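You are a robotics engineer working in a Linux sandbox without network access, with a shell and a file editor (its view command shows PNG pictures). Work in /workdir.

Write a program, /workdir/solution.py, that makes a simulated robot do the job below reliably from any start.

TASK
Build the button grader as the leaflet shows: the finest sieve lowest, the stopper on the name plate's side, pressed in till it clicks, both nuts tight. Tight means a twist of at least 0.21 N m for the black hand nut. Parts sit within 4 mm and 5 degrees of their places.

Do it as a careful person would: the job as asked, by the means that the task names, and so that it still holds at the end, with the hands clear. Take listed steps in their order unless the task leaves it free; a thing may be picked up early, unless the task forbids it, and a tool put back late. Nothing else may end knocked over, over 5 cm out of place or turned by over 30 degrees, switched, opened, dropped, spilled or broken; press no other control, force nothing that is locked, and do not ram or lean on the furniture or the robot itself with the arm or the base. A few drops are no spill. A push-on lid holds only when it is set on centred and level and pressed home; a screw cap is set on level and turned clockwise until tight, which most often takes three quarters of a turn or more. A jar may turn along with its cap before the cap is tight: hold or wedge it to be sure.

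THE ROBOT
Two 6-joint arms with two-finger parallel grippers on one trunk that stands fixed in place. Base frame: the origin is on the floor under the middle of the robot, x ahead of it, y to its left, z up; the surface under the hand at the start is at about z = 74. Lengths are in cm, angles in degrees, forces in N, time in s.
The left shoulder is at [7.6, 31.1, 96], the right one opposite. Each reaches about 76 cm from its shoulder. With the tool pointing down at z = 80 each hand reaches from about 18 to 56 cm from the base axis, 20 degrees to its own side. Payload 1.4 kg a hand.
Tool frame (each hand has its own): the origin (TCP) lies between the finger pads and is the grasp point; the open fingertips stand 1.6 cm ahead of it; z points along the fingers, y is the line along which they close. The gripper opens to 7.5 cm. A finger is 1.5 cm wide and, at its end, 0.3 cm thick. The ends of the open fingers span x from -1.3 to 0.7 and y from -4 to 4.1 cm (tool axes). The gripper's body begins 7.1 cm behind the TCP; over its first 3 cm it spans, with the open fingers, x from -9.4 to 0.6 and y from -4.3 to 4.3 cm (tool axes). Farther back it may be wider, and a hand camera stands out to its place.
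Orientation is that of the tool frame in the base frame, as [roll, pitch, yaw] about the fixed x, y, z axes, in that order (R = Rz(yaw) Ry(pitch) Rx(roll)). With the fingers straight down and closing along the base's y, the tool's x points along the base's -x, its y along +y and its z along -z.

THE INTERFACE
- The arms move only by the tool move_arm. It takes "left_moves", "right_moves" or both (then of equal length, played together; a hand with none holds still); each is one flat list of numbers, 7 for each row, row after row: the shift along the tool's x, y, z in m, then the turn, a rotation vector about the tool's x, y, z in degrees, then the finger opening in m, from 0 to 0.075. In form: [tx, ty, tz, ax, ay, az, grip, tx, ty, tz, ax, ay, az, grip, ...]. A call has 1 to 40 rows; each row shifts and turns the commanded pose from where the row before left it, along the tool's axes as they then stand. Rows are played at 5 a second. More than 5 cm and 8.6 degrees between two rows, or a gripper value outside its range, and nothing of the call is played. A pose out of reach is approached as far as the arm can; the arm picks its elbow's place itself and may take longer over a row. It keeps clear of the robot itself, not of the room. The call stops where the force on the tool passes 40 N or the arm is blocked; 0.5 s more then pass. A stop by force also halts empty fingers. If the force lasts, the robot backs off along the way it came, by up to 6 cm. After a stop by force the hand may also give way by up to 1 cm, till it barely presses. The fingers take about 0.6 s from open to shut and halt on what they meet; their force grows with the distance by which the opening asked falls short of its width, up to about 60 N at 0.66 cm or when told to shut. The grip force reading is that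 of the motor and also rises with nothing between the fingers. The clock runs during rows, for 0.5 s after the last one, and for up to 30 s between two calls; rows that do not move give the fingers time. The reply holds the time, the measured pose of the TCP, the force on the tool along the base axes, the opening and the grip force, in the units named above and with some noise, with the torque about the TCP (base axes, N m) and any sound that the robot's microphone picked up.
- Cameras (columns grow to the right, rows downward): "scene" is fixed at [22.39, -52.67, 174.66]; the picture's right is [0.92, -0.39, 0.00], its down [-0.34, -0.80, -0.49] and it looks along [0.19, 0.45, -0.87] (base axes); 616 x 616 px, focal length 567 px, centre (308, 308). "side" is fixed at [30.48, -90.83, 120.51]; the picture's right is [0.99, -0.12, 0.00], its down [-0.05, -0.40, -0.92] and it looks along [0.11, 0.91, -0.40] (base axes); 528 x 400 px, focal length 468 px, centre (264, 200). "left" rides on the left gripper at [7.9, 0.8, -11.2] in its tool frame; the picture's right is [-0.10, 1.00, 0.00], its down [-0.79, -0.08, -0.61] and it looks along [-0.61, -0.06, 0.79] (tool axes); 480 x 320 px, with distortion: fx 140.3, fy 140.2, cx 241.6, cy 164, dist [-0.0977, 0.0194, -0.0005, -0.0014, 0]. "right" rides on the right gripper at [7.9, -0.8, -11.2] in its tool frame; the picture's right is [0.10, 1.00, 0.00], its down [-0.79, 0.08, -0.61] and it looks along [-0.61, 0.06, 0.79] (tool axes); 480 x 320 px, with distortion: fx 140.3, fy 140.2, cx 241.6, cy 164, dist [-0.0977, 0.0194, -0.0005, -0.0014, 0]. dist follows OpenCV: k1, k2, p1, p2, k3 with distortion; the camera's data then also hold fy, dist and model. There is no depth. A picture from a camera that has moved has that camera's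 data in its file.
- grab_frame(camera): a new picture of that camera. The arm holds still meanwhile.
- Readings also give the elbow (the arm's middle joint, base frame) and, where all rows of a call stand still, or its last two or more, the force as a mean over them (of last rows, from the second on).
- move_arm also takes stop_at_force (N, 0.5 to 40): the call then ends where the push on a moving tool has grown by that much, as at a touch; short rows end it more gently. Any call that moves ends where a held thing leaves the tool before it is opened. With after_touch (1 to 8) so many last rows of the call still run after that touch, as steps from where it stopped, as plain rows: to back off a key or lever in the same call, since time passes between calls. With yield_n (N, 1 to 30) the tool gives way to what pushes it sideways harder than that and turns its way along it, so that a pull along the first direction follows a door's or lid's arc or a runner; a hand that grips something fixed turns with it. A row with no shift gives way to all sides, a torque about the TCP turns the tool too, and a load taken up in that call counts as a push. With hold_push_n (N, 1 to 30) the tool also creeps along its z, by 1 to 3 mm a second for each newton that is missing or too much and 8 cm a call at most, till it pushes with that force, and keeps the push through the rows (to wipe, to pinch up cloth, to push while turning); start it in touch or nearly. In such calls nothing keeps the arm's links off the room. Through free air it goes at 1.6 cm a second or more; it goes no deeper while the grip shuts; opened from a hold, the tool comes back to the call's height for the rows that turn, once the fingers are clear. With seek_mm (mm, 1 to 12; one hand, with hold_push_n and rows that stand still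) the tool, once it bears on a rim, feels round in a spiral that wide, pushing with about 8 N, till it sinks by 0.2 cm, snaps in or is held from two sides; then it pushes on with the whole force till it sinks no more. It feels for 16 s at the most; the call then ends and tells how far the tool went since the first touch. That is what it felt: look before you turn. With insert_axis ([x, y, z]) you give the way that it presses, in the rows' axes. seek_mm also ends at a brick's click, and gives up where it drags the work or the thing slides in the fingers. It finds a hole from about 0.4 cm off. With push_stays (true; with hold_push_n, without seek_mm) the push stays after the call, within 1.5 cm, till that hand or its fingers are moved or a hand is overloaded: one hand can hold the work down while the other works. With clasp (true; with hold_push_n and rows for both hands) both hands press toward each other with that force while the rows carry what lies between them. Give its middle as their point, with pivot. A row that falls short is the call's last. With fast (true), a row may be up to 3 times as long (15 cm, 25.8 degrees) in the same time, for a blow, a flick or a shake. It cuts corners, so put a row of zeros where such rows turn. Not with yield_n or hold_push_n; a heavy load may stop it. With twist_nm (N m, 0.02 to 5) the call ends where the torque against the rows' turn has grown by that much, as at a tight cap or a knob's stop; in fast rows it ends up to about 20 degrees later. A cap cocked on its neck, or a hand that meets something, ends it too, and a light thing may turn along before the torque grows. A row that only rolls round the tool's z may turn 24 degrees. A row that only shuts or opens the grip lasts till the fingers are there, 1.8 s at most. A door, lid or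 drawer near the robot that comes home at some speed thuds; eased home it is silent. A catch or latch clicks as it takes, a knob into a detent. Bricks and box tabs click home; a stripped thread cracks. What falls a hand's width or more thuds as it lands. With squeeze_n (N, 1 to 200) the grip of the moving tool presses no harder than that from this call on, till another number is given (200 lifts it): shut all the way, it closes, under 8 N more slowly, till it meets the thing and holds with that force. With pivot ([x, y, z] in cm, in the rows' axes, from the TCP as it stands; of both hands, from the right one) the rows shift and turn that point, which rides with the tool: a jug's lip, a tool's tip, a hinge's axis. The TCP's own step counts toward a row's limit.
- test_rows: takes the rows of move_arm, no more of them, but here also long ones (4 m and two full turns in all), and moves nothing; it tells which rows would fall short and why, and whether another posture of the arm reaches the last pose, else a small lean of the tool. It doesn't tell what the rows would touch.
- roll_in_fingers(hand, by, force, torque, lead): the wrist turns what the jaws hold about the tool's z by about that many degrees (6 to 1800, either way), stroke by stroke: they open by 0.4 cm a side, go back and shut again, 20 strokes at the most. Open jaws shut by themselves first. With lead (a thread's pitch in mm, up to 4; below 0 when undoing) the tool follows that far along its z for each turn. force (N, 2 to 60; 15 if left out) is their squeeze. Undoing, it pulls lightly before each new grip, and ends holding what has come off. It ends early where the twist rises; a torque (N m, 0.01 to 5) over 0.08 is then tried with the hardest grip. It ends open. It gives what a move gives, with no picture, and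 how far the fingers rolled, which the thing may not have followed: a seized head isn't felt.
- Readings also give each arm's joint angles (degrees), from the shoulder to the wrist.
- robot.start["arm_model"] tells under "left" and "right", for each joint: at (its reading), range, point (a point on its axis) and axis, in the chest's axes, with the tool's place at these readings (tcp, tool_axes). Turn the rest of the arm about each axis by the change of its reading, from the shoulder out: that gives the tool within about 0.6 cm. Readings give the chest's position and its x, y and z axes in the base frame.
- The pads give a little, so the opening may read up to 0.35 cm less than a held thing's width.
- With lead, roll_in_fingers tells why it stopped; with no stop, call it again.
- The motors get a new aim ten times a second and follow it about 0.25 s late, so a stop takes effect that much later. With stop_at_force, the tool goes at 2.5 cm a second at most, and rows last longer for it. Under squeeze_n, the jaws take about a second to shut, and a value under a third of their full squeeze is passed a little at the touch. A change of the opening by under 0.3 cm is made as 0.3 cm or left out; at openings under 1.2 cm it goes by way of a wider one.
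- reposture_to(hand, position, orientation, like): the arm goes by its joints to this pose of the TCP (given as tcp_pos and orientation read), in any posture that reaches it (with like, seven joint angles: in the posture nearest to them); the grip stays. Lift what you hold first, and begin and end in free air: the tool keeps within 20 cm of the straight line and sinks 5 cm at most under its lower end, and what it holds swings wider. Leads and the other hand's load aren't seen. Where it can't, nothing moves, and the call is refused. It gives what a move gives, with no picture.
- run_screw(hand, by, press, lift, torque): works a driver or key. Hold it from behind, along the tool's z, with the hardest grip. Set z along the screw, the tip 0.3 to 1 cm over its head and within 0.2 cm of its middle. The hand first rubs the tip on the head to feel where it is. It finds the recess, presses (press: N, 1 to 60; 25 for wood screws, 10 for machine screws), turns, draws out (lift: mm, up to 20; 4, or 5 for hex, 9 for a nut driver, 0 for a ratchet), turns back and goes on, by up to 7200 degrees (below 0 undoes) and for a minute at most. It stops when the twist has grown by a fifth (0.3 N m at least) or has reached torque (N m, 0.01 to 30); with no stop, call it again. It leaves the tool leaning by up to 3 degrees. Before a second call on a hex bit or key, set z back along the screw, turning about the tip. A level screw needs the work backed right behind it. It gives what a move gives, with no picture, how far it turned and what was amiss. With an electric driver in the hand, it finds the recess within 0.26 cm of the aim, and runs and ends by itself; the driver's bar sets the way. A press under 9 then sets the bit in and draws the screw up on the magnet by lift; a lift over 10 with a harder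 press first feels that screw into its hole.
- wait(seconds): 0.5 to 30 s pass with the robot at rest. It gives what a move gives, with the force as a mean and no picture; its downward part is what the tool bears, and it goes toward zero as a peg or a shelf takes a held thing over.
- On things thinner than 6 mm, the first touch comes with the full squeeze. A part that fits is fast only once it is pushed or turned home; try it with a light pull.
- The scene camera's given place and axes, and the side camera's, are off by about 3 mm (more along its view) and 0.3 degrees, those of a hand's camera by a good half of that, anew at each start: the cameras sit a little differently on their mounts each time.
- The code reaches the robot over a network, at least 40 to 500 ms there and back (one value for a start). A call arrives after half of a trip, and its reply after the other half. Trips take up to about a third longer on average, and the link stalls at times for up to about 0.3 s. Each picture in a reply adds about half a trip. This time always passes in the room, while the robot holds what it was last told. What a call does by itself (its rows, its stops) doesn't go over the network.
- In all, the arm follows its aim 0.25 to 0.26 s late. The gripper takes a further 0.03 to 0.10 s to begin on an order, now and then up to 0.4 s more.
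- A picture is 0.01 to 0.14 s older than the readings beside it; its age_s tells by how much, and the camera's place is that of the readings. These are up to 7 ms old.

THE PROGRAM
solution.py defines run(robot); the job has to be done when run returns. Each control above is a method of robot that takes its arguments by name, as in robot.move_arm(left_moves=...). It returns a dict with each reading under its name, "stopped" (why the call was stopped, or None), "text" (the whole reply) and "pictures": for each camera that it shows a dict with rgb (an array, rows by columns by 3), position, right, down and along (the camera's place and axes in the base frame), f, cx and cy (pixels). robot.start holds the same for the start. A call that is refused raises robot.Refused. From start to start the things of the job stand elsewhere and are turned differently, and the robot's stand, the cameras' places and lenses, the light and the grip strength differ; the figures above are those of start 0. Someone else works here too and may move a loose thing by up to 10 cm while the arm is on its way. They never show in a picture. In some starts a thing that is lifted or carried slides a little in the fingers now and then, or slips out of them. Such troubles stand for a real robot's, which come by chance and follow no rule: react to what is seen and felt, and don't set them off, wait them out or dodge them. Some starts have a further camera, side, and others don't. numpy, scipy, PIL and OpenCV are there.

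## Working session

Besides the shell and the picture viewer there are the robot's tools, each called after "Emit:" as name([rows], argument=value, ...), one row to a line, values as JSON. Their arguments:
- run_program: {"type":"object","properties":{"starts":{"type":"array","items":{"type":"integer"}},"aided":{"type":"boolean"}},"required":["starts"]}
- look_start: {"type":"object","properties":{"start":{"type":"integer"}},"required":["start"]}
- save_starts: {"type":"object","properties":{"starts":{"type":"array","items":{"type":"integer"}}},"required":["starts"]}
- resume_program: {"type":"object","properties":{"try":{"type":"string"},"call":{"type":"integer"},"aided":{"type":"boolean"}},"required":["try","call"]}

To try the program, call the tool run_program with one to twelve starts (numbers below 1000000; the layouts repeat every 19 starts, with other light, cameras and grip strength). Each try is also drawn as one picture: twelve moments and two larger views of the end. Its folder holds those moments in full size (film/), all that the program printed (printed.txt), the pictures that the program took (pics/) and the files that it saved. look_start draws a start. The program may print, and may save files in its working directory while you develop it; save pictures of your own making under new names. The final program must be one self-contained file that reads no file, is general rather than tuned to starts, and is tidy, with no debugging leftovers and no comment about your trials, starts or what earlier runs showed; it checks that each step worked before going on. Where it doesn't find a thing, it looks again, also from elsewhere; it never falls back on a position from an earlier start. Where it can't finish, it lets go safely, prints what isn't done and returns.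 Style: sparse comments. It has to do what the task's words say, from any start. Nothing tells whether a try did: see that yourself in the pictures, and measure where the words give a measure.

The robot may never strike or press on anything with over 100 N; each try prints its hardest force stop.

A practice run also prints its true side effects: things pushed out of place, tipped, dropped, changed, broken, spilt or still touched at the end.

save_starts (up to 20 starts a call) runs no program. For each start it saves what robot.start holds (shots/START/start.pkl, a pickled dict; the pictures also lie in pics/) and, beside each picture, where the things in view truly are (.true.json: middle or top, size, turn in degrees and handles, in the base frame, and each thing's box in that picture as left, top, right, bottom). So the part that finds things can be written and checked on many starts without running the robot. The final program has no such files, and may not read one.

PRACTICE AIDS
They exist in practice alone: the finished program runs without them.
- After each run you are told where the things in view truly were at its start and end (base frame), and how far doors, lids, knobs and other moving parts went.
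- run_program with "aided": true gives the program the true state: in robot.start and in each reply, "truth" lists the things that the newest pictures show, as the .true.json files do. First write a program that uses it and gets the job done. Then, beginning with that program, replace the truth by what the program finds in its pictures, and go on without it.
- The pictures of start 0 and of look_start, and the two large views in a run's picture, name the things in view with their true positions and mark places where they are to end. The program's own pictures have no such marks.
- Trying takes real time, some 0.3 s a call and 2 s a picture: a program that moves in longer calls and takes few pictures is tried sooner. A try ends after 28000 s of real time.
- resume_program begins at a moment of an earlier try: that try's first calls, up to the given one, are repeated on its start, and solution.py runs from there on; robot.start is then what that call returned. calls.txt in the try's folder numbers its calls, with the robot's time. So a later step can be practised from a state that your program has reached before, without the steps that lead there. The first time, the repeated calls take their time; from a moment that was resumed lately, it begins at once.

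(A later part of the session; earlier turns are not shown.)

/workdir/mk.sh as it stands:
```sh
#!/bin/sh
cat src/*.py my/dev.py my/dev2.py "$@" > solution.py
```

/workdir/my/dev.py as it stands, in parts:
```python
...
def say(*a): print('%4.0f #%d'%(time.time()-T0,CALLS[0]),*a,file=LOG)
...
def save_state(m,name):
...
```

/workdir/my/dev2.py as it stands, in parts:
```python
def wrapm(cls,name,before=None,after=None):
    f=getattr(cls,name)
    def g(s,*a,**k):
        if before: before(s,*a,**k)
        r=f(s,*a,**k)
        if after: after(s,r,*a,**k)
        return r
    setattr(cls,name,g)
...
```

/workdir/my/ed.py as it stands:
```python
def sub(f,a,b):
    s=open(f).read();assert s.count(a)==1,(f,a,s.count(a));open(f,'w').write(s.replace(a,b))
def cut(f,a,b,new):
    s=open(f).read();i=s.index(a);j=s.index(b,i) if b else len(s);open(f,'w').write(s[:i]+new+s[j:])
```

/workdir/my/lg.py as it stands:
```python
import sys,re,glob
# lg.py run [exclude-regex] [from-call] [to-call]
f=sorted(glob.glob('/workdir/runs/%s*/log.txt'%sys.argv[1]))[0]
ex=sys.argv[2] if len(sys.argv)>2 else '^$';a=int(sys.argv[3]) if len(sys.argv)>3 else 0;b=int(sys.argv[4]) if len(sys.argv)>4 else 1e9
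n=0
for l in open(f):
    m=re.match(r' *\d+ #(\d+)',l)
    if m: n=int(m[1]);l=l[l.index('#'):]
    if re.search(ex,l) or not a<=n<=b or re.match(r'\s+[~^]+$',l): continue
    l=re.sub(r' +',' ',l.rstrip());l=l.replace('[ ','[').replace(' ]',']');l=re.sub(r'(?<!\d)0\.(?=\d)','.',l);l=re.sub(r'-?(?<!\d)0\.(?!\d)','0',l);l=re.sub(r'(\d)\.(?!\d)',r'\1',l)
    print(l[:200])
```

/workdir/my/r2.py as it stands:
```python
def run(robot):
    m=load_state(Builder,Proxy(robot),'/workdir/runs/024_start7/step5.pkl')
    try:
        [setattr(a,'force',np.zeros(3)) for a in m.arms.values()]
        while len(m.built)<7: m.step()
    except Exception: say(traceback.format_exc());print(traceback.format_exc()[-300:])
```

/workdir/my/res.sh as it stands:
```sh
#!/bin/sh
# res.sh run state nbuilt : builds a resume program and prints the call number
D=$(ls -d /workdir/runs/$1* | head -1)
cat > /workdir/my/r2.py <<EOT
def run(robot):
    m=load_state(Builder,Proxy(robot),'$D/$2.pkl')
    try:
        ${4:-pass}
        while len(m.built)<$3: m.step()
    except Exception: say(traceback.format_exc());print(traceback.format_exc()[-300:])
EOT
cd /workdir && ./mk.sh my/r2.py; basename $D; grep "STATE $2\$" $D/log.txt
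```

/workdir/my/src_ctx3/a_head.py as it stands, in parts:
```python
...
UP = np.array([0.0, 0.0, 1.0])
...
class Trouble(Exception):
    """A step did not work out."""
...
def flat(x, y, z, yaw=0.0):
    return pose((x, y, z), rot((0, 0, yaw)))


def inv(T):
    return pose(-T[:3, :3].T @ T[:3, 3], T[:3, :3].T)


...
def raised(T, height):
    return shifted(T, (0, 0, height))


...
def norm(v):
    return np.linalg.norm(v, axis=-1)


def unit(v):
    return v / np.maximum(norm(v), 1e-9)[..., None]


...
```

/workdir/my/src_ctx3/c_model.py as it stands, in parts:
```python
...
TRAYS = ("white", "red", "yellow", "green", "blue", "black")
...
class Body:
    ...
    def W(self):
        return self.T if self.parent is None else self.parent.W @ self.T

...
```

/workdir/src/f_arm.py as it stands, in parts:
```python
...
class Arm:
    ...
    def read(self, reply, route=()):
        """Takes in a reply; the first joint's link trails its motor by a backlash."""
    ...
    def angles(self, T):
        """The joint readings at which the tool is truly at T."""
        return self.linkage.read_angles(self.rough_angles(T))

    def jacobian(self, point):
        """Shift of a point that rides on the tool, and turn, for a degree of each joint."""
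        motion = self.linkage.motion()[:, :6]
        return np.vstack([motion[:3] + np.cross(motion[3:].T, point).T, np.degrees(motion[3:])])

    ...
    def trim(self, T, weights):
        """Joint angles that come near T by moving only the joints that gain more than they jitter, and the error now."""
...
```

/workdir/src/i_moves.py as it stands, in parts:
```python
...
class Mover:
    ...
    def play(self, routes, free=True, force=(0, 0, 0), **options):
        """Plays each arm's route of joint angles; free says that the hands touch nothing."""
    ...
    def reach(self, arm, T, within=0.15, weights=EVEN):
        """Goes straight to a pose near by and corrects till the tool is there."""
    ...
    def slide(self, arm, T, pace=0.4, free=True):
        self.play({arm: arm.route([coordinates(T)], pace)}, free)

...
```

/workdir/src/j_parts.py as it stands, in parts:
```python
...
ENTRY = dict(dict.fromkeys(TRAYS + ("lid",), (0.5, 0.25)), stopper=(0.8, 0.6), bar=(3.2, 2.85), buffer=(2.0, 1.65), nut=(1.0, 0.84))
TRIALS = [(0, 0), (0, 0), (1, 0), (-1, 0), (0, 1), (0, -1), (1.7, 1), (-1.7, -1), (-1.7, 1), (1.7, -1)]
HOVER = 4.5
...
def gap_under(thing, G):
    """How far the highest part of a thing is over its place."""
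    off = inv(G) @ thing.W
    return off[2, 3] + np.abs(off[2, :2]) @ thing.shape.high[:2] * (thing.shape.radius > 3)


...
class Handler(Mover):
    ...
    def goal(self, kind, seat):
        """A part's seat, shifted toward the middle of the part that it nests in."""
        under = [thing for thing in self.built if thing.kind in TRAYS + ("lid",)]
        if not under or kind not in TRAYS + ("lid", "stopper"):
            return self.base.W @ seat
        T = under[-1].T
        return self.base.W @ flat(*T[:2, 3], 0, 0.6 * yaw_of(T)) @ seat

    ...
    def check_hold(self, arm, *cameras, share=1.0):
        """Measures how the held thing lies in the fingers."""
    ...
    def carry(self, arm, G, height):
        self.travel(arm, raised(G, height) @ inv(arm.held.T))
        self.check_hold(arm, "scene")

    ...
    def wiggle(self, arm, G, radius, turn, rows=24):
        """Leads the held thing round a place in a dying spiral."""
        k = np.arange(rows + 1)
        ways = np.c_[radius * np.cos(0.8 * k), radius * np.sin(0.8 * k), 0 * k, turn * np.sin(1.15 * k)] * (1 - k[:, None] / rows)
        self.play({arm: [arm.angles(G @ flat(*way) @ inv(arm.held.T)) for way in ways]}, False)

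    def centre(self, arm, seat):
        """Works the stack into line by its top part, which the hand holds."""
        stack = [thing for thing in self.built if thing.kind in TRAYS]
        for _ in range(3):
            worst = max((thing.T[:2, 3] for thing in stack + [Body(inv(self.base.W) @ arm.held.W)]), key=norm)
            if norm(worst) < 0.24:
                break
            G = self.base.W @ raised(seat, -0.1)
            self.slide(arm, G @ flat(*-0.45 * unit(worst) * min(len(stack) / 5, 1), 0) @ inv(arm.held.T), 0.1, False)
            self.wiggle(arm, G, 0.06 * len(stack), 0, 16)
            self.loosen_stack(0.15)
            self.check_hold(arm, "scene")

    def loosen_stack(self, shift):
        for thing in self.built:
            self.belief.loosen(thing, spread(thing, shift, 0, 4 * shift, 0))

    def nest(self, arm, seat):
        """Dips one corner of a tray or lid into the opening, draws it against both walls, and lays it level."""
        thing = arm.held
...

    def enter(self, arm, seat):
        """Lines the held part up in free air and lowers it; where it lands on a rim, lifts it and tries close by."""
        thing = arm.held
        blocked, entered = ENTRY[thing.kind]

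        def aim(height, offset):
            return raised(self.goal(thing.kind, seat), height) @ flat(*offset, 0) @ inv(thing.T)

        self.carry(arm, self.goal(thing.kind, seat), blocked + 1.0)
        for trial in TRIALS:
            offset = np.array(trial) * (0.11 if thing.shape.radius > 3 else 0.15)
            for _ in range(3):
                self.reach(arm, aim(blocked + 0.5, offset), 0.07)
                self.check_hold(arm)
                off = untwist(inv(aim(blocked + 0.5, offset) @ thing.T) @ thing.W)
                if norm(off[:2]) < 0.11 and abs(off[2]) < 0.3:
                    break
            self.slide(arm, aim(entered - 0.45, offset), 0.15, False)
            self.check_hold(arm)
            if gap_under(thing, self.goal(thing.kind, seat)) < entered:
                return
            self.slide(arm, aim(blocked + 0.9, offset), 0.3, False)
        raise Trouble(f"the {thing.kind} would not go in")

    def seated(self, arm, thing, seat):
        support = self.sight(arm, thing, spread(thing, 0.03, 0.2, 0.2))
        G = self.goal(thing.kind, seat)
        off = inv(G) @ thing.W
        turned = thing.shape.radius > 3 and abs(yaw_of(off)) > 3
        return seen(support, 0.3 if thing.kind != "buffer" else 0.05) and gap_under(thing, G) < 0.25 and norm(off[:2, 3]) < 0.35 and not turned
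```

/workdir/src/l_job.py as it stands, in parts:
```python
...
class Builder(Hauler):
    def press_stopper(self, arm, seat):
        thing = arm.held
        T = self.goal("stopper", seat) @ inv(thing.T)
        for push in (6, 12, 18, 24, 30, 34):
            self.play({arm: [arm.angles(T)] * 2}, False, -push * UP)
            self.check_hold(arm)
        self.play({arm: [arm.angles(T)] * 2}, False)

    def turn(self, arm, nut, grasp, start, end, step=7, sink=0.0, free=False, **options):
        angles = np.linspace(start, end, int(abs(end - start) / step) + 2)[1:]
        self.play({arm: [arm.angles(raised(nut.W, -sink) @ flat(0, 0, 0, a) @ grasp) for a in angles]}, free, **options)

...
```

Emit:
resume_program(try="024_start7", call=182, aided=true)

```text
start 7: the program ran to its end; ended at 695 s after 182 calls; force stops 0; side effects: none; picture: runs/025_start7/film.png
truly, at the start (base frame, cm): grader base middle [53.4, 6.1, 86.4], turned -95.0 degrees; white catch pan middle [74.3, 44.9, 75.5], turned -162.0 degrees; red sieve middle [45.9, -27.4, 75.5], turned -113.0 degrees; yellow sieve middle [42.8, 28.0, 75.5], turned -88.0 degrees; green sieve middle [71.6, -32.3, 75.5], turned 110.0 degrees; blue sieve middle [45.1, 47.7, 75.5], turned -3.0 degrees; black sieve middle [35.7, -8.0, 75.5], turned -30.0 degrees; wooden lid middle [58.7, 31.8, 75.5], turned -92.0 degrees; cross bar middle [31.7, 22.8, 74.6], turned -97.0 degrees; rubber buffer middle [43.4, -45.6, 74.5], turned 180.0 degrees; rubber buffer middle [64.2, -18.0, 74.5], turned 89.0 degrees; orange stopper middle [38.5, 13.2, 75.1], turned -122.0 degrees; black hand nut middle [33.4, 5.9, 74.8], turned 8.0 degrees; black hand nut middle [57.3, -32.1, 74.8], turned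 16.0 degrees
truly, at the end (base frame, cm): grader base middle [42.9, 2.8, 86.4], turned -101.0 degrees; white catch pan middle [43.0, 2.8, 78.8], turned 169.0 degrees; red sieve middle [43.1, 2.9, 81.3], turned -11.0 degrees; yellow sieve middle [43.1, 2.9, 83.8], turned 169.0 degrees; green sieve middle [43.2, 3.0, 86.3], turned 169.0 degrees; blue sieve middle [43.2, 3.0, 88.8], turned -101.0 degrees; black sieve middle [43.1, 2.9, 91.3], turned -101.0 degrees; wooden lid middle [43.0, 2.9, 93.8], turned -101.0 degrees; cross bar middle [31.7, 22.8, 74.6], turned -97.0 degrees; rubber buffer middle [43.4, -45.6, 74.5], turned 180.0 degrees; rubber buffer middle [64.2, -18.0, 74.5], turned 89.0 degrees; orange stopper middle [34.0, -19.2, 75.1], turned -154.0 degrees; black hand nut middle [33.4, 5.9, 74.8], turned 8.0 degrees; black hand nut middle [57.3, -32.1, 74.8], turned 16.0 degrees; leaflet middle [81.1, 7.7, 87.3], turned -76.0 degrees
```

```bash
cd /workdir && python3 my/lg.py 025 'reach|STATE|sight (black|base|stopper|bar|nut|buffer)|width' | head -70
```

```text
#182 == black
#182 pick black [36.1 -7.8 59.9] left 2.6 (20, -1, 0)
#192 nest
#219 stack true [53.4 6.1 -95] [0 0] [0 0] [-.1 .1] [0 0] [-.1 -.1] est [0 0] [-.1 0] [-.1 .1] [-.1 0] [-.1 -.1]
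#219 stack true [53.4 6.1 -95] [0 0] [0 0] [-.1 .1] [0 0] [-.1 -.1] est [0 0] [-.1 0] [-.1 .1] [-.1 0] [-.1 -.1]
#219 nested
#219 let_go
#223 == lid
#223 pulls [[1.0, -8.0, .0], [-1.0, -8.0, .0], [1.0, -2.0, -3.0]] [53.82 6.34 -95.19] [43.17 .84 -100.19] [27.06 1.21]
#248 pulled True wanted [49.24 5.52 -117.25] got [49.3 5.7 -119]
#248 stack true [48.8 5.4 -119] [0 .1] [0 .1] [-.1 .2] [-.1 .3] [-.2 .2] [28.7 25.6] est [.1 0] [-.1 .1] [-.2 .1] [-.2 .2] [-.3 .1] [-.3 .1]
#248 pulls [[-1.0, -8.0, .0], [1.0, -2.0, -3.0]] [49.26 5.65 -118.98] [43.05 .87 -101.83] [10.58 1.21]
#248 detour stopper .0
#248 pick stopper [38.8 13.5 0] right .0 20
#263 set_down [34.4 -18.9 -142.5]
#269 let_go
#273 pulls [[-1.0, -8.0, .0], [1.0, -2.0, -3.0]] [49.24 5.66 -119.02] [43.03 .88 -101.87] [11.93 2.01]
#297 pulled True wanted [44.39 4.45 -97.85] got [44.8 5.8 -95.3]
#297 stack true [44.4 5.6 -95] [0 .1] [-.1 .2] [-.2 .2] [-.3 .3] [-.3 .4] [36.4 16.1] est [0 0] [-.1 .2] [-.1 .3] [-.2 .3] [-.4 .4] [-.4 .4]
#297 pulls [[1.0, -2.0, -3.0]] [44.79 5.85 -95.29] [43.5 2.3 -99.75] [5.51 2.39]
#322 pulled True wanted [43.5 2.3 -99.75] got [43.3 3 -101.6]
#322 stack true [42.9 2.8 -101] [0 .1] [-.1 .2] [-.3 .3] [-.3 .4] [-.4 .3] [31.5 20.8] est [.1 .1] [-.3 .2] [-.3 .3] [-.3 .3] [-.5 .4] [-.5 .4]
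#322 pulls [] [43.29 3 -101.55] [43.29 3 -101.55] [2.37 2.37]
#322 pick lid [59.1 32.1 -92.4] left 2.1 (15, 90)
#325 sight lid [255 228] rel [-31.56 9.7 -.06 .02 -.05 9.16] TRUE [-31.48 9.98 -.25] 9.0 0
#327 sight lid [258 227] rel [-31.56 9.69 -.06 .02 -.03 9.17] TRUE [-31.48 9.98 -.25] 9.0 0
#331 sight lid [230 198] rel [-31.61 9.68 -.06 .1 -.03 9.28] TRUE [-31.48 9.98 -.25] 9.0 0
#333 sight lid [230 180] rel [-31.65 9.58 3.63 .29 .08 9.34] TRUE [-31.46 9.88 3.35] 9.0 0 hand [-.05 -.01 .03 .25 -.08 -.14]
#333 nest
#337 sight lid [355 281] rel [-.26 .56 20.41 .31 -.07 .03] TRUE [-.21 .57 20.25] -1.0 0 hand [-.04 -.02 .02 .17 .02 -.15]
#344 sight lid [350 278] rel [-.84 .94 20.03 1.54 3.68 .03] TRUE [-.68 .89 19.85] .0 4 hand [-.04 -.01 .03 .25 .05 -.17]
#348 sight lid [347 291] rel [-.33 .28 18.34 -.24 -.09 .2] TRUE [-.25 .26 18.15] .0 0 hand [-.03 -.04 .02 -.06 .04 -.23]
#348 stack true [42.9 2.8 -101] [0 .1] [-.1 .2] [-.3 .3] [-.3 .3] [-.4 .3] [31.5 20.8] est [0 0] [-.2 .2] [-.3 .3] [-.3 .3] [-.4 .4] [-.4 .4]
#349 wiggle
#352 sight lid [348 293] rel [-.22 .24 18.41 .91 .15 -.02] TRUE [-.23 .16 18.15] .0 1 hand [-.03 -.01 .03 .28 .02 -.22]
#353 wiggle
#356 sight lid [347 296] rel [-.15 .16 18.37 .44 -.01 -.03] TRUE [-.14 .18 18.15] .0 0 hand [-.03 -.02 .02 .08 -.06 -.25]
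#357 wiggle
#360 sight lid [345 292] rel [-.1 .13 18.4 .58 .1 -.08] TRUE [-.12 .08 18.15] .0 0 hand [-.03 -.02 .03 .04 -.09 -.26]
#360 stack true [42.9 2.8 -101] [0 .1] [-.1 .2] [-.1 .2] [-.3 .3] [-.3 .3] [31.5 20.8] est [0 0] [-.1 .1] [-.2 .2] [-.2 .3] [-.2 .2] [-.2 .2]
#360 nested
#360 let_go
#364 sight lid [252 238] rel [-.1 .12 18.33 .06 .07 .02] TRUE [-.12 .08 18.05] .0 0
```

```bash
cd /workdir && python3 - <<'EOF'
exec(open('my/ed.py').read())
f='src/j_parts.py'
cut(f,'    def centre(','    def loosen_stack','''    def centre(self, arm, seat):
        """Works the stack into line by its top part, which the hand holds."""
        stack = [thing for thing in self.built if thing.kind in TRAYS]
        for _ in range(3):
            worst = max([thing.T[:2, 3] for thing in stack] + [(inv(self.base.W) @ arm.held.W)[:2, 3]], key=norm)
            if norm(worst) < 0.26:
                break
            for share in (-0.06 * len(stack), 0.05):
                G = self.base.W @ flat(*share * np.clip(worst / 0.25, -1, 1), 0) @ seat
                way = unit((G - arm.held.W)[:3, 3] * (1, 1, 0))
                for push in (0.5, 1.5, 3, 4.5, 6):
                    self.play({arm: [arm.angles(G @ inv(arm.held.T))] * 2}, False, push * way - 0.7 * UP)
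                    if (G - arm.held.W)[:3, 3] @ way < 0.08:
                        break
            self.play({arm: [arm.linkage.q] * 2}, False)
            self.loosen_stack(0.15)
            self.check_hold(arm, "scene")

''')
open('my/dev2.py','a').write('''wrapm(Handler,'centre',lambda s,*a:save_state(s,'cen%d'%len(s.built)))
''')
EOF
my/res.sh 025 step6 7 "wrapm(Mover,'play',None,lambda s,r,ro,f=0,F=(0,0,0),**k:[(say('   push',F,untwist(inv(s.base.W)@a.held.W))) for a in ro if a.held and norm(F)>0]);wrapm(Handler,'check_hold',None,lambda s,*a,**k:show_stack(s))"
```

```text
025_start7
 198 #223 STATE step6
```

Emit:
resume_program(try="025_start7", call=223, aided=true)

```text
start 7: the program ran to its end; ended at 678 s after 131 calls; force stops 0; side effects: none; picture: runs/026_start7/film.png
truly, at the start (base frame, cm): grader base middle [53.4, 6.1, 86.4], turned -95.0 degrees; white catch pan middle [74.3, 44.9, 75.5], turned -162.0 degrees; red sieve middle [45.9, -27.4, 75.5], turned -113.0 degrees; yellow sieve middle [42.8, 28.0, 75.5], turned -88.0 degrees; green sieve middle [71.6, -32.3, 75.5], turned 110.0 degrees; blue sieve middle [45.1, 47.7, 75.5], turned -3.0 degrees; black sieve middle [35.7, -8.0, 75.5], turned -30.0 degrees; wooden lid middle [58.7, 31.8, 75.5], turned -92.0 degrees; cross bar middle [31.7, 22.8, 74.6], turned -97.0 degrees; rubber buffer middle [43.4, -45.6, 74.5], turned 180.0 degrees; rubber buffer middle [64.2, -18.0, 74.5], turned 89.0 degrees; orange stopper middle [38.5, 13.2, 75.1], turned -122.0 degrees; black hand nut middle [33.4, 5.9, 74.8], turned 8.0 degrees; black hand nut middle [57.3, -32.1, 74.8], turned 16.0 degrees
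truly, at the end (base frame, cm): grader base middle [41.7, -0.4, 86.4], turned -103.0 degrees; white catch pan middle [41.8, -0.4, 78.8], turned 167.0 degrees; red sieve middle [41.9, -0.3, 81.3], turned -13.0 degrees; yellow sieve middle [41.8, -0.4, 83.8], turned 168.0 degrees; green sieve middle [41.7, -0.4, 86.3], turned 168.0 degrees; blue sieve middle [41.6, -0.5, 88.8], turned -102.0 degrees; black sieve middle [41.5, -0.5, 91.3], turned -102.0 degrees; wooden lid middle [41.5, -0.5, 93.8], turned -103.0 degrees; cross bar middle [31.7, 22.8, 74.6], turned -97.0 degrees; rubber buffer middle [43.4, -45.6, 74.5], turned 180.0 degrees; rubber buffer middle [64.2, -18.0, 74.5], turned 89.0 degrees; orange stopper middle [34.1, -19.3, 75.1], turned -155.0 degrees; black hand nut middle [33.4, 5.9, 74.8], turned 8.0 degrees; black hand nut middle [57.3, -32.1, 74.8], turned 16.0 degrees; leaflet middle [81.1, 7.7, 87.3], turned -76.0 degrees
```

```bash
cd /workdir && python3 my/lg.py 026 'reach|sight (black|base|stopper|bar|nut|buffer)|width' 330 | head -70
```

```text
#330 sight lid [229 179] rel [-35.28 9.45 -.04 .04 .04 10.51] TRUE [-35.1 9.34 -.15] 11.0 0
#332 sight lid [230 171] rel [-35.3 9.58 3.57 .36 .07 10.43] TRUE [-35.12 9.44 3.25] 11.0 0 hand [-.06 .05 .01 .27 .09 .19]
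#332 stack true [41.7 -.4 -103] [0 .1] [-.1 .2] [-.3 .2] [-.3 .3] [-.4 .3] [27.4 22.3] est [.1 0] [-.3 .2] [-.3 .3] [-.3 .3] [-.5 .4] [-.5 .4]
#332 nest
#336 sight lid [354 278] rel [-.19 .19 20.26 -.53 -.23 .09] TRUE [-.14 .17 20.05] .0 1 hand [-.05 .03 0 .04 .21 .19]
#336 stack true [41.7 -.4 -103] [0 .1] [-.1 .2] [-.3 .2] [-.3 .3] [-.4 .3] [27.4 22.3] est [.1 0] [-.2 .2] [-.3 .2] [-.3 .3] [-.5 .4] [-.5 .4]
#340 sight lid [350 258] rel [-.97 .84 19.91 3.57 2.8 .24] TRUE [-.88 .72 19.65] 1.0 4 hand [-.05 .03 0 .06 .19 .16]
#340 stack true [41.7 -.4 -103] [0 .1] [-.1 .2] [-.3 .2] [-.3 .3] [-.4 .3] [27.4 22.3] est [.1 0] [-.2 .2] [-.3 .2] [-.3 .3] [-.5 .4] [-.5 .4]
#344 sight lid [350 268] rel [-.32 .25 18.33 -.25 -.14 .05] TRUE [-.24 .15 18.15] .0 0 hand [-.04 .03 -.01 .05 .21 .1]
#344 stack true [41.7 -.4 -103] [0 .1] [-.1 .2] [-.3 .2] [-.3 .3] [-.4 .3] [27.4 22.3] est [.1 0] [-.2 .2] [-.3 .2] [-.4 .3] [-.5 .4] [-.4 .3]
#344 STATE cen6
#344 stack true [41.7 -.4 -103] [0 .1] [-.1 .2] [-.3 .2] [-.3 .3] [-.4 .3] [27.4 22.3] est [.1 0] [-.2 .2] [-.3 .2] [-.4 .3] [-.5 .4] [-.4 .3]
#345 push [-.41 -.29 -.7] [.27 -.08 18.41 .4 .2 .11]
#346 push [-1.22 -.87 -.7] [.49 -.3 18.39 .15 -.39 0]
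#347 push [.36 .35 -.7] [-.12 -.05 18.29 .22 .11 .09]
#350 sight lid [349 262] rel [.05 -.07 18.33 .19 -.06 -.12] TRUE [.14 -.17 18.15] .0 0 hand [-.04 .03 -.01 .11 .16 .07]
#350 stack true [41.7 -.4 -103] [0 .1] [-.1 .2] [0 .1] [0 0] [.1 -.1] [27.4 22.3] est [0 0] [-.2 .1] [-.1 .1] [0 .1] [0 0] [.1 -.1]
#350 stack true [41.7 -.4 -103] [0 .1] [-.1 .2] [0 .1] [0 0] [.1 -.1] [27.4 22.3] est [0 0] [-.2 .1] [-.1 .1] [0 .1] [0 0] [.1 -.1]
#350 nested
#350 let_go
#354 sight lid [253 228] rel [.05 -.08 18.29 -.08 -.18 -.13] TRUE [.14 -.17 18.05] .0 0
```

```bash
cd /workdir && python3 - <<'EOF'
exec(open('my/ed.py').read())
f='src/j_parts.py'
cut(f,'    def enter(','    def seated','''    def enter(self, arm, seat):
        """Lines the held part up in free air and lowers it; where it lands on a rim, feels round and tries close by."""
        thing = arm.held
        blocked, entered = ENTRY[thing.kind]
        weights = (1, 1, 0.4, 0.05, 0.05, 0.16 if thing.kind == "bar" else 0.02)

        def aim(height):
            return raised(self.goal(thing.kind, seat), height) @ flat(*0.12 * np.array(trial), 0, 0)

        self.carry(arm, self.goal(thing.kind, seat), blocked + 1.2)
        for trial in TRIALS:
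            for _ in range(4):
                self.reach(arm, aim(blocked + 0.5) @ inv(thing.T), 0.07, weights)
                self.check_hold(arm, share=0.3)
                if arm.trim(aim(blocked + 0.5) @ inv(thing.T), weights)[1] < 0.12:
                    break
            q = arm.trim(aim(entered - 0.35) @ inv(thing.T), weights)[0]
            self.play({arm: np.linspace(arm.linkage.q, q, 5)[1:]}, False)
            for wiggled in (False, True):
                self.check_hold(arm, share=0.3)
                if gap_under(thing, self.goal(thing.kind, seat)) < entered:
                    return
                if not wiggled:
                    self.wiggle(arm, aim(entered - 0.2), 0.3, 1.2)
            self.slide(arm, aim(blocked + 0.9) @ inv(thing.T), 0.3, False)
        raise Trouble(f"the {thing.kind} would not go in")

''')
sub(f,'TRIALS = [(0, 0), (0, 0), (1, 0), (-1, 0), (0, 1), (0, -1), (1.7, 1), (-1.7, -1), (-1.7, 1), (1.7, -1)]','TRIALS = [(0, 0), (0, 0), (1, 1), (-1, -1), (-1, 1), (1, -1)]')
f='src/l_job.py'
cut(f,'    def press_stopper','    def turn(','''    def press_stopper(self, arm, seat):
        thing = arm.held
        for push in (2, 5, 8, 12, 16, 20, 24, 28):
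            self.play({arm: [arm.angles(self.goal("stopper", seat) @ inv(thing.T))] * 3}, False, -push * UP)
            say('PRESS',push,self.reply[arm.name+'_contact_force'],arm.torque,'lag',arm.lag-arm.lead[:,0],'tau',np.degrees(arm.jacobian(arm.hand.W[:3,3])[:3].T@self.reply[arm.name+'_contact_force']/100)+arm.jacobian(arm.hand.W[:3,3])[3:].T@arm.torque)
            self.check_hold(arm)
        self.play({arm: [arm.linkage.q] * 11}, False)

''')
EOF
sed -i 's|^    except Exception: say(traceback.format_exc());print(traceback.format_exc()\[-300:\])$|        save_state(m,"end")\n&|' my/res.sh
my/res.sh 026 cen6 8 "a=[a for a in m.arms.values() if a.held][0];t=a.held;m.centre(a,SEATS[6][1]);m.let_go(a,m.base);m.withdraw(a);m.seated(a,t,SEATS[6][1]);m.built.append(t)"
```

```text
026_start7
 248 #344 STATE cen6
```

Emit:
resume_program(try="026_start7", call=344, aided=true)

```text
start 7: the program ran to its end; ended at 664 s after 0 calls; force stops 0; side effects: gr lid is still touched; picture: runs/027_start7/film.png
truly, at the start (base frame, cm): grader base middle [53.4, 6.1, 86.4], turned -95.0 degrees; white catch pan middle [74.3, 44.9, 75.5], turned -162.0 degrees; red sieve middle [45.9, -27.4, 75.5], turned -113.0 degrees; yellow sieve middle [42.8, 28.0, 75.5], turned -88.0 degrees; green sieve middle [71.6, -32.3, 75.5], turned 110.0 degrees; blue sieve middle [45.1, 47.7, 75.5], turned -3.0 degrees; black sieve middle [35.7, -8.0, 75.5], turned -30.0 degrees; wooden lid middle [58.7, 31.8, 75.5], turned -92.0 degrees; cross bar middle [31.7, 22.8, 74.6], turned -97.0 degrees; rubber buffer middle [43.4, -45.6, 74.5], turned 180.0 degrees; rubber buffer middle [64.2, -18.0, 74.5], turned 89.0 degrees; orange stopper middle [38.5, 13.2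, 75.1], turned -122.0 degrees; black hand nut middle [33.4, 5.9, 74.8], turned 8.0 degrees; black hand nut middle [57.3, -32.1, 74.8], turned 16.0 degrees
truly, at the end (base frame, cm): grader base middle [41.7, -0.4, 86.4], turned -103.0 degrees; white catch pan middle [41.8, -0.4, 78.8], turned 167.0 degrees; red sieve middle [41.9, -0.3, 81.3], turned -13.0 degrees; yellow sieve middle [42.0, -0.3, 83.8], turned 167.0 degrees; green sieve middle [42.1, -0.2, 86.3], turned 167.0 degrees; blue sieve middle [42.1, -0.2, 88.8], turned -103.0 degrees; black sieve middle [42.1, -0.1, 91.3], turned -103.0 degrees; wooden lid middle [42.0, -0.2, 93.9], turned -103.0 degrees; cross bar middle [31.7, 22.8, 74.6], turned -97.0 degrees; rubber buffer middle [43.4, -45.6, 74.5], turned 180.0 degrees; rubber buffer middle [64.2, -18.0, 74.5], turned 89.0 degrees; orange stopper middle [34.1, -19.2, 75.1], turned -152.0 degrees; black hand nut middle [33.4, 5.9, 74.8], turned 8.0 degrees; black hand nut middle [57.3, -32.1, 74.8], turned 16.0 degrees; leaflet middle [81.1, 7.7, 87.3], turned -76.0 degrees
a s,*a:show_stack(s))
                                       ~~~~~~~~~~^^^
  File "solution.py", line 1826, in show_stack
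    t={x['name'].split()[0]:x for x in s.robot.truth if 'box' not in x['name']}
                                       ^^^^^^^^^^^^^
TypeError: 'NoneType' object is not iterable
```

```bash
cd /workdir && python3 my/lg.py 027 'reach|stack' 354 | head -70
```

```text
(no output)
```

```bash
cd /workdir && wc -l src/*.py my/dev.py my/dev2.py && cat src/a_head.py src/b_kin.py src/c_model.py
```

```text
  100 src/a_head.py
   55 src/b_kin.py
  164 src/c_model.py
  236 src/d_vision.py
   44 src/e_find.py
  162 src/f_arm.py
  126 src/g_world.py
  168 src/h_plan.py
   98 src/i_moves.py
  289 src/j_parts.py
  154 src/k_base.py
  136 src/l_job.py
   58 my/dev.py
   42 my/dev2.py
 1832 total
"""Builds the button grader: pan, five sieves, lid, stopper, cross bar, buffers and nuts."""
import collections
import copy
import functools
import itertools

import cv2
import numpy as np
from scipy import fft
from scipy.sparse.csgraph import dijkstra
from scipy.spatial import ConvexHull
from scipy.spatial.transform import Rotation

TABLE = 74.0
UP = np.array([0.0, 0.0, 1.0])
HANDS = ("left", "right")


class Trouble(Exception):
    """A step did not work out."""


# ---------------------------------------------------------------- poses (cm, degrees)

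def rot(vector):
    return cv2.Rodrigues(np.radians(np.asarray(vector, float)))[0]


def rotvec(R):
    return Rotation.from_matrix(R).as_rotvec(degrees=True)


def pose(p=(0, 0, 0), R=None):
    T = np.eye(4)
    T[:3, 3] = p
    if R is not None:
        T[:3, :3] = R
    return T


def flat(x, y, z, yaw=0.0):
    return pose((x, y, z), rot((0, 0, yaw)))


def inv(T):
    return pose(-T[:3, :3].T @ T[:3, 3], T[:3, :3].T)


def apply(T, P):
    return np.asarray(P, float) @ T[:3, :3].T + T[:3, 3]


def twist(x):
    return pose(x[:3], rot(x[3:]))


def untwist(T):
    return np.r_[T[:3, 3], rotvec(T[:3, :3])]


def shifted(T, d):
    return pose(d) @ T


def raised(T, height):
    return shifted(T, (0, 0, height))


def yaw_of(T):
    return np.degrees(np.arctan2(T[1, 0], T[0, 0]))


def lean_of(T):
    return np.degrees(np.arccos(np.clip(T[2, 2], -1, 1)))


def wrap(angle, period=360.0):
    return (angle + period / 2) % period - period / 2


def norm(v):
    return np.linalg.norm(v, axis=-1)


def unit(v):
    return v / np.maximum(norm(v), 1e-9)[..., None]


def tool_poses(c):
    """From x, y, z, heading, tilt and side lean: fingers down, the camera behind them, tips swung forward by tilt."""
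    c = np.asarray(c, float)
    T = np.zeros(c.shape[:-1] + (4, 4)) + np.eye(4)
    R = Rotation.from_euler("ZYX", (c[..., 3:] * (1, -1, 1)).reshape(-1, 3), degrees=True).as_matrix()
    T[..., :3, :3], T[..., :3, 3] = R.reshape(c.shape[:-1] + (3, 3)) * (-1, 1, -1), c[..., :3]
    return T


def coordinates(T):
    angles = Rotation.from_matrix(T[..., :3, :3].reshape(-1, 3, 3) * (-1, 1, -1)).as_euler("ZYX", degrees=True)
    return np.concatenate([T[..., :3, 3], angles.reshape(T.shape[:-2] + (3,)) * (1, -1, 1)], -1)


# ---------------------------------------------------------------- arm geometry

LINKS = ((0, 0, 0), (2, 0, 0), (0, 0, 26.4), (24.5, 0, 6), (7.4, 0, 0), (0, 0, 0))
AXES = (2, 1, 1, 1, 2, 0)
FLANGE = pose((16.63, 0, -4.4), np.array([[0, 0, 1.0], [0, 1, 0], [-1, 0, 0]]))
LOWEST = np.array([-100, -60, 30, -86, -80, -116.0])
HIGHEST = np.array([100, 105, 165, 86, 80, 116.0])
MASSES = ((1, (0, 0, 13), 1.2), (2, (12, 0, 5), 1.0), (3, (4, 0, 2), 0.45), (4, (2, 0, 0), 0.4), (5, (8, 0, -0.5), 0.7))


def link_frames(q):
    """Frames of the six links and the tool, from the shoulder, for any array of joint angles."""
    a = np.radians(q - np.array([0, 0, 90, 0, 0, 0]))
    T, frames = np.eye(4), []
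    for j, (offset, axis) in enumerate(zip(LINKS, AXES)):
        M = np.zeros(a.shape[:-1] + (4, 4)) + pose(offset)
        u, v = (axis + 1) % 3, (axis + 2) % 3
        M[..., u, u] = M[..., v, v] = np.cos(a[..., j])
        M[..., v, u] = np.sin(a[..., j])
        M[..., u, v] = -M[..., v, u]
        T = T @ M
        frames.append(T)
    return frames + [T @ FLANGE]


def joint_angles(T):
    """Inverse of link_frames; a pose out of reach gives a straight elbow."""
    F = T @ inv(FLANGE)
    w = F[..., :3, 3]
    turn = np.arctan2(w[..., 1], w[..., 0])
    c, s = np.cos(turn)[..., None], np.sin(turn)[..., None]
    out, across, up = c * F[..., 0, :3] + s * F[..., 1, :3], c * F[..., 1, :3] - s * F[..., 0, :3], F[..., 2, :3]
    pitch = np.arctan2(-up[..., 0], out[..., 0])
    r = norm(w[..., :2]) - 2 - 7.4 * np.cos(pitch)
    h = w[..., 2] + 7.4 * np.sin(pitch)
    upper, fore = 26.4, np.hypot(24.5, 6)
    bend = np.arccos(np.clip((r * r + h * h - upper ** 2 - fore ** 2) / (2 * upper * fore), -1, 1))
    shoulder = np.arctan2(r, h) - np.arctan2(fore * np.sin(bend), upper + fore * np.cos(bend))
    elbow = bend + np.arctan2(6, 24.5)
    return np.degrees(np.stack([turn, shoulder, elbow, pitch + np.pi / 2 - shoulder - elbow,
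                                np.arcsin(np.clip(across[..., 0], -1, 1)),
                                np.arctan2(-across[..., 2], across[..., 1])], -1))


def gravity_torques(q):
    frames = link_frames(q)
    torque = np.zeros(q.shape)
    for link, centre, mass in MASSES:
        P = frames[link][..., :3, :] @ np.r_[centre, 1]
        for j in range(1, min(link, 4) + 1):
            lever, axis = P - frames[j][..., :3, 3], frames[j][..., :3, AXES[j]]
            torque[..., j] += 0.0981 * mass * (lever[..., 0] * axis[..., 1] - lever[..., 1] * axis[..., 0])
    return torque


# ---------------------------------------------------------------- shapes of the things

# Lightness, redness and blueness against the table's: of a top face, then of a side face.
PAINTS = dict(
    table=(0, 0, 0, 0, 0, 0), white=(0.18, -0.08, 0.25, -0.26, -0.05, 0.17),
    red=(-0.52, 0.72, -0.32, -1.05, 0.9, -0.5), yellow=(-0.13, 0.09, -0.85, -0.92, 0.17, -1.4),
    green=(-0.51, -0.55, 0.09, -1.05, -0.66, 0.03), blue=(-0.46, -0.36, 1.05, -1.06, -0.47, 1.25),
    black=(-0.85, -0.06, 0.24, -1.4, -0.04, 0.17), mesh=(-0.3, -0.07, 0.23, -0.6, -0.04, 0.1),
    floor=(-0.4, -0.1, 0.29, -0.6, -0.05, 0.15), walnut=(-0.7, 0.25, -0.24, -1.12, 0.26, -0.38),
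    pine=(-0.17, 0.12, -0.29, -0.5, 0.13, -0.33), handle=(-0.63, 0.3, -0.4, -1.2, 0.34, -0.6),
    frame=(-0.25, -0.06, 0.27, -0.7, 0.03, 0.1), rod=(-0.3, -0.05, 0.17, -0.48, 0.04, -0.02),
    bar=(0.1, -0.1, 0.32, -0.29, -0.02, 0.08), hole=(-0.7, -0.03, 0.1, -0.7, -0.03, 0.1),
    rubber=(-0.25, -0.09, 0.29, -0.68, -0.03, 0.1), orange=(-0.39, 0.64, -0.7, -0.97, 0.7, -0.95),
    brass=(-0.3, 0.08, -0.55, -0.7, 0.15, -0.8), plate=(-0.3, 0.02, -0.03, -0.3, 0.02, -0.03),
    nut=(-0.85, -0.02, 0.05, -1.3, -0.02, 0.08), robot=(-1.0, -0.05, 0.2, -1.2, -0.05, 0.2))
PAINT = {name: k for k, name in enumerate(PAINTS)}
TOP_TONE, SIDE_TONE = np.split(np.array(list(PAINTS.values())), 2, 1)
SHINY = np.isin(list(PAINTS), ("mesh", "frame", "rod", "bar", "hole", "brass", "plate"))
TONE_SPREAD = np.c_[0.27 + 0.15 * SHINY, (0.05, 0.07) + 0.25 * np.abs(TOP_TONE[:, 1:]) + (0.03, 0.1) * np.abs(TOP_TONE[:, :1])]

TRAYS = ("white", "red", "yellow", "green", "blue", "black")
KIT = dict(dict.fromkeys(TRAYS[1:] + ("base", "white", "lid", "bar", "stopper"), 1), nut=2, buffer=2)
ROD_X, ROD_SHOULDER, ROD_TOP = 9.2, 21.5, 24.7
PITCH, DECK, HOLE_Y = 2.5, 3.2, -3.3


def box(x, y, heights, paint, at=(0, 0)):
    return np.array([[-x, -y], [x, -y], [x, y], [-x, y]], float) + at, heights, paint


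def disc(r, heights, paint, at=(0, 0)):
    a = np.arange(24) * np.pi / 12
    return np.c_[np.cos(a), np.sin(a)] * r * 1.005 + at, heights, paint


def walls(heights, paint):
    return [box(5.69, 0.4, heights, paint, (0, s * 5.29)) for s in (1, -1)] + \
           [box(0.4, 5.69, heights, paint, (s * 5.29, 0)) for s in (1, -1)]


class Shape:
    """Convex solids for casting rays, and points along their edges."""

    def __init__(self, prisms=(), hulls=()):
        self.solids, corners, edges = [], [], []
        for outline, (low, high), paint in prisms:
            following = np.roll(outline, -1, 0)
            along = unit(following - outline)
            normal = np.c_[along[:, 1], -along[:, 0], 0 * along[:, 0]]
            offsets = np.r_[(normal[:, :2] * outline).sum(1), high, -low]
            self.solids.append((np.vstack([normal, UP, -UP]), offsets, PAINT[paint]))
            for j, (a, b) in enumerate(zip(outline, following)):
                corners += [(*a, low), (*a, high)]
                edges.append((np.r_[a, high], np.r_[b, high], normal[j], UP))
                if high - low > 0.05:
                    edges.append((np.r_[a, low], np.r_[b, low], normal[j], -UP))
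                    edges.append((np.r_[a, low], np.r_[a, high], normal[j], normal[j - 1]))
        for points in hulls:
            planes = np.unique(ConvexHull(points).equations.round(4), axis=0)
            self.solids.append((planes[:, :3], -planes[:, 3], PAINT["robot"]))
            corners += list(points)
        rows = []
        for a, b, one, other in edges:
            count = int(np.ceil(norm(b - a) / 0.3))
            rows += [np.r_[a + (b - a) * (j + 0.5) / count, (b - a) / count, one, other] for j in range(count)]
        self.points, self.steps, self.face_a, self.face_b = np.split(np.reshape(rows, (-1, 12)), 4, 1)
        self.rank = np.arange(len(rows)) * 0.618034 % 1
        self.low, self.high = np.min(corners, 0), np.max(corners, 0)
        self.middle = (self.low + self.high) / 2
        self.radius = norm(corners - self.middle).max()


def make_shapes():
    rods = [disc(r, heights, paint, (s * ROD_X, 0)) for s in (1, -1) for r, heights, paint in (
        (1.03, (DECK, 3.67), "frame"), (0.68, (DECK, ROD_SHOULDER), "rod"), (0.38, (ROD_SHOULDER, ROD_TOP), "rod"))]
    parts = {kind: walls((0.5, 3.0), kind) + [box(4.89, 4.89, (0, 0.85), "floor" if kind == "white" else "mesh")]
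             for kind in TRAYS}
    parts.update(
        base=[box(11.47, 6.97, (0.35, DECK), "walnut"), box(5.55, 0.01, (0.76, 2.77), "plate", (0, -6.98))]
        + walls((DECK, 3.8), "frame") + rods,
        lid=[box(5.7, 5.7, (0.5, 1.35), "pine"), box(2.95, 1.04, (1.35, 3.0), "handle"),
             disc(1.1, (1.35, 1.36), "hole", (0, HOLE_Y))],
        bar=[box(10.79, 1.09, (0, 1.2), "bar")] + [disc(0.45, (1.2, 1.21), "hole", (s * ROD_X, 0)) for s in (1, -1)],
        buffer=[disc(1.08, (0, 1.0), "rubber"), disc(0.45, (1.0, 1.01), "hole")],
        nut=[disc(1.46, (0.6, 1.6), "nut"), disc(0.78, (1.6, 1.61), "brass"), disc(0.38, (1.6, 1.62), "nut")],
        stopper=[disc(1.48, (0.8, 2.1), "orange"), disc(0.97, (0, 0.8), "orange")])
    return {kind: Shape(prisms) for kind, prisms in parts.items()}


SHAPES = make_shapes()

# Upright blocks that stand for the things as obstacles: x, half length, half width, rounding, bottom, top.
BLOCKS = dict({kind: [(0, 5.7, 5.7, 0, 0, 3.0)] for kind in TRAYS},
              base=[(0, 11.5, 7, 0, 0, 3.8)] + [(s * ROD_X, 0, 0, r, 0, top) for s in (1, -1)
                                                for r, top in ((0.7, ROD_SHOULDER), (0.4, ROD_TOP))],
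              lid=[(0, 5.7, 5.7, 0, 0, 1.4), (0, 3, 1.05, 0, 0, 3.1)], bar=[(0, 10.8, 1.1, 0, 0, 1.2)],
              handle=[(0, 3, 1.05, 0, 0, 3.1)],
              buffer=[(0, 0, 0, 1.1, 0, 1.0)], nut=[(0, 0, 0, 1.5, 0, 1.6)], stopper=[(0, 0, 0, 1.5, 0, 2.2)])


@functools.lru_cache(None)
def gripper_shape(width):
    finger = ((0.8, -0.1, 1.7), (-1.4, -0.1, 1.7), (0.8, 0.4, 1.7), (-1.4, 0.4, 1.7), (0.9, -0.1, -7), (0.9, 2.4, -7),
              (0.9, 2.2, -5.2), (-9.4, -0.1, -5), (-9.4, 1.5, -5), (-9.4, -0.1, -7), (-9.4, 2, -7))
    return Shape(hulls=[[(x, s * (width / 2 + y), z) for x, y, z in finger] for s in (1, -1)] + [
        list(itertools.product((0.9, -9.4), (-4.6, 4.6), (-6.2, -10))),
        list(itertools.product((-1.2, -7.6), (-3.2, 3.2), (-10, -25)))])


class Body:
    """A frame that hangs on another one, or on the room."""
    size = 6

    def __init__(self, T=None, parent=None, kind=None, shape=None):
        self.T = np.eye(4) if T is None else T
        self.parent, self.kind, self.shape = parent, kind, SHAPES.get(kind, shape)

    @property
    def W(self):
        return self.T if self.parent is None else self.parent.W @ self.T

    def chain(self):
        return [self] + (self.parent.chain() if self.parent else [])

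    def motion(self):
        """Velocity at the room's origin and spin (radians) for a unit of each unknown."""
        W = self.W
        axes, spins = W[:3, :3].T, np.radians(W[:3, :3].T)
        return np.block([[axes, 0 * axes], [np.cross(W[:3, 3], spins), spins]]).T

    def nudge(self, x):
        self.T = self.T @ twist(x)


class Linkage(Body):
    """The joints of an arm: they stand off their readings and sag under weight."""
    size = 12

    def __init__(self, shoulder):
        super().__init__(parent=shoulder)
        self.error, self.q = np.r_[np.zeros(6), 0, 0.045, 0.048, 0.2, 0.93, 0], None

    def true_angles(self, q):
        return q + self.error[:6] + self.error[6:] * gravity_torques(q)

    def read_angles(self, true):
        return true - self.error[:6] - self.error[6:] * gravity_torques(true - self.error[:6])

    def set(self, q):
        self.q = q
        self.frames = link_frames(self.true_angles(q))
        self.T = self.frames[-1]

    def motion(self):
        frames = self.parent.W @ np.array(self.frames[:6])
        spins = np.radians(frames[np.arange(6), :3, AXES])
        joints = np.c_[np.cross(frames[:, :3, 3], spins), spins].T
        return np.c_[joints, joints * gravity_torques(self.q)]

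    def nudge(self, x):
        self.error = self.error + x
        self.set(self.q)
```

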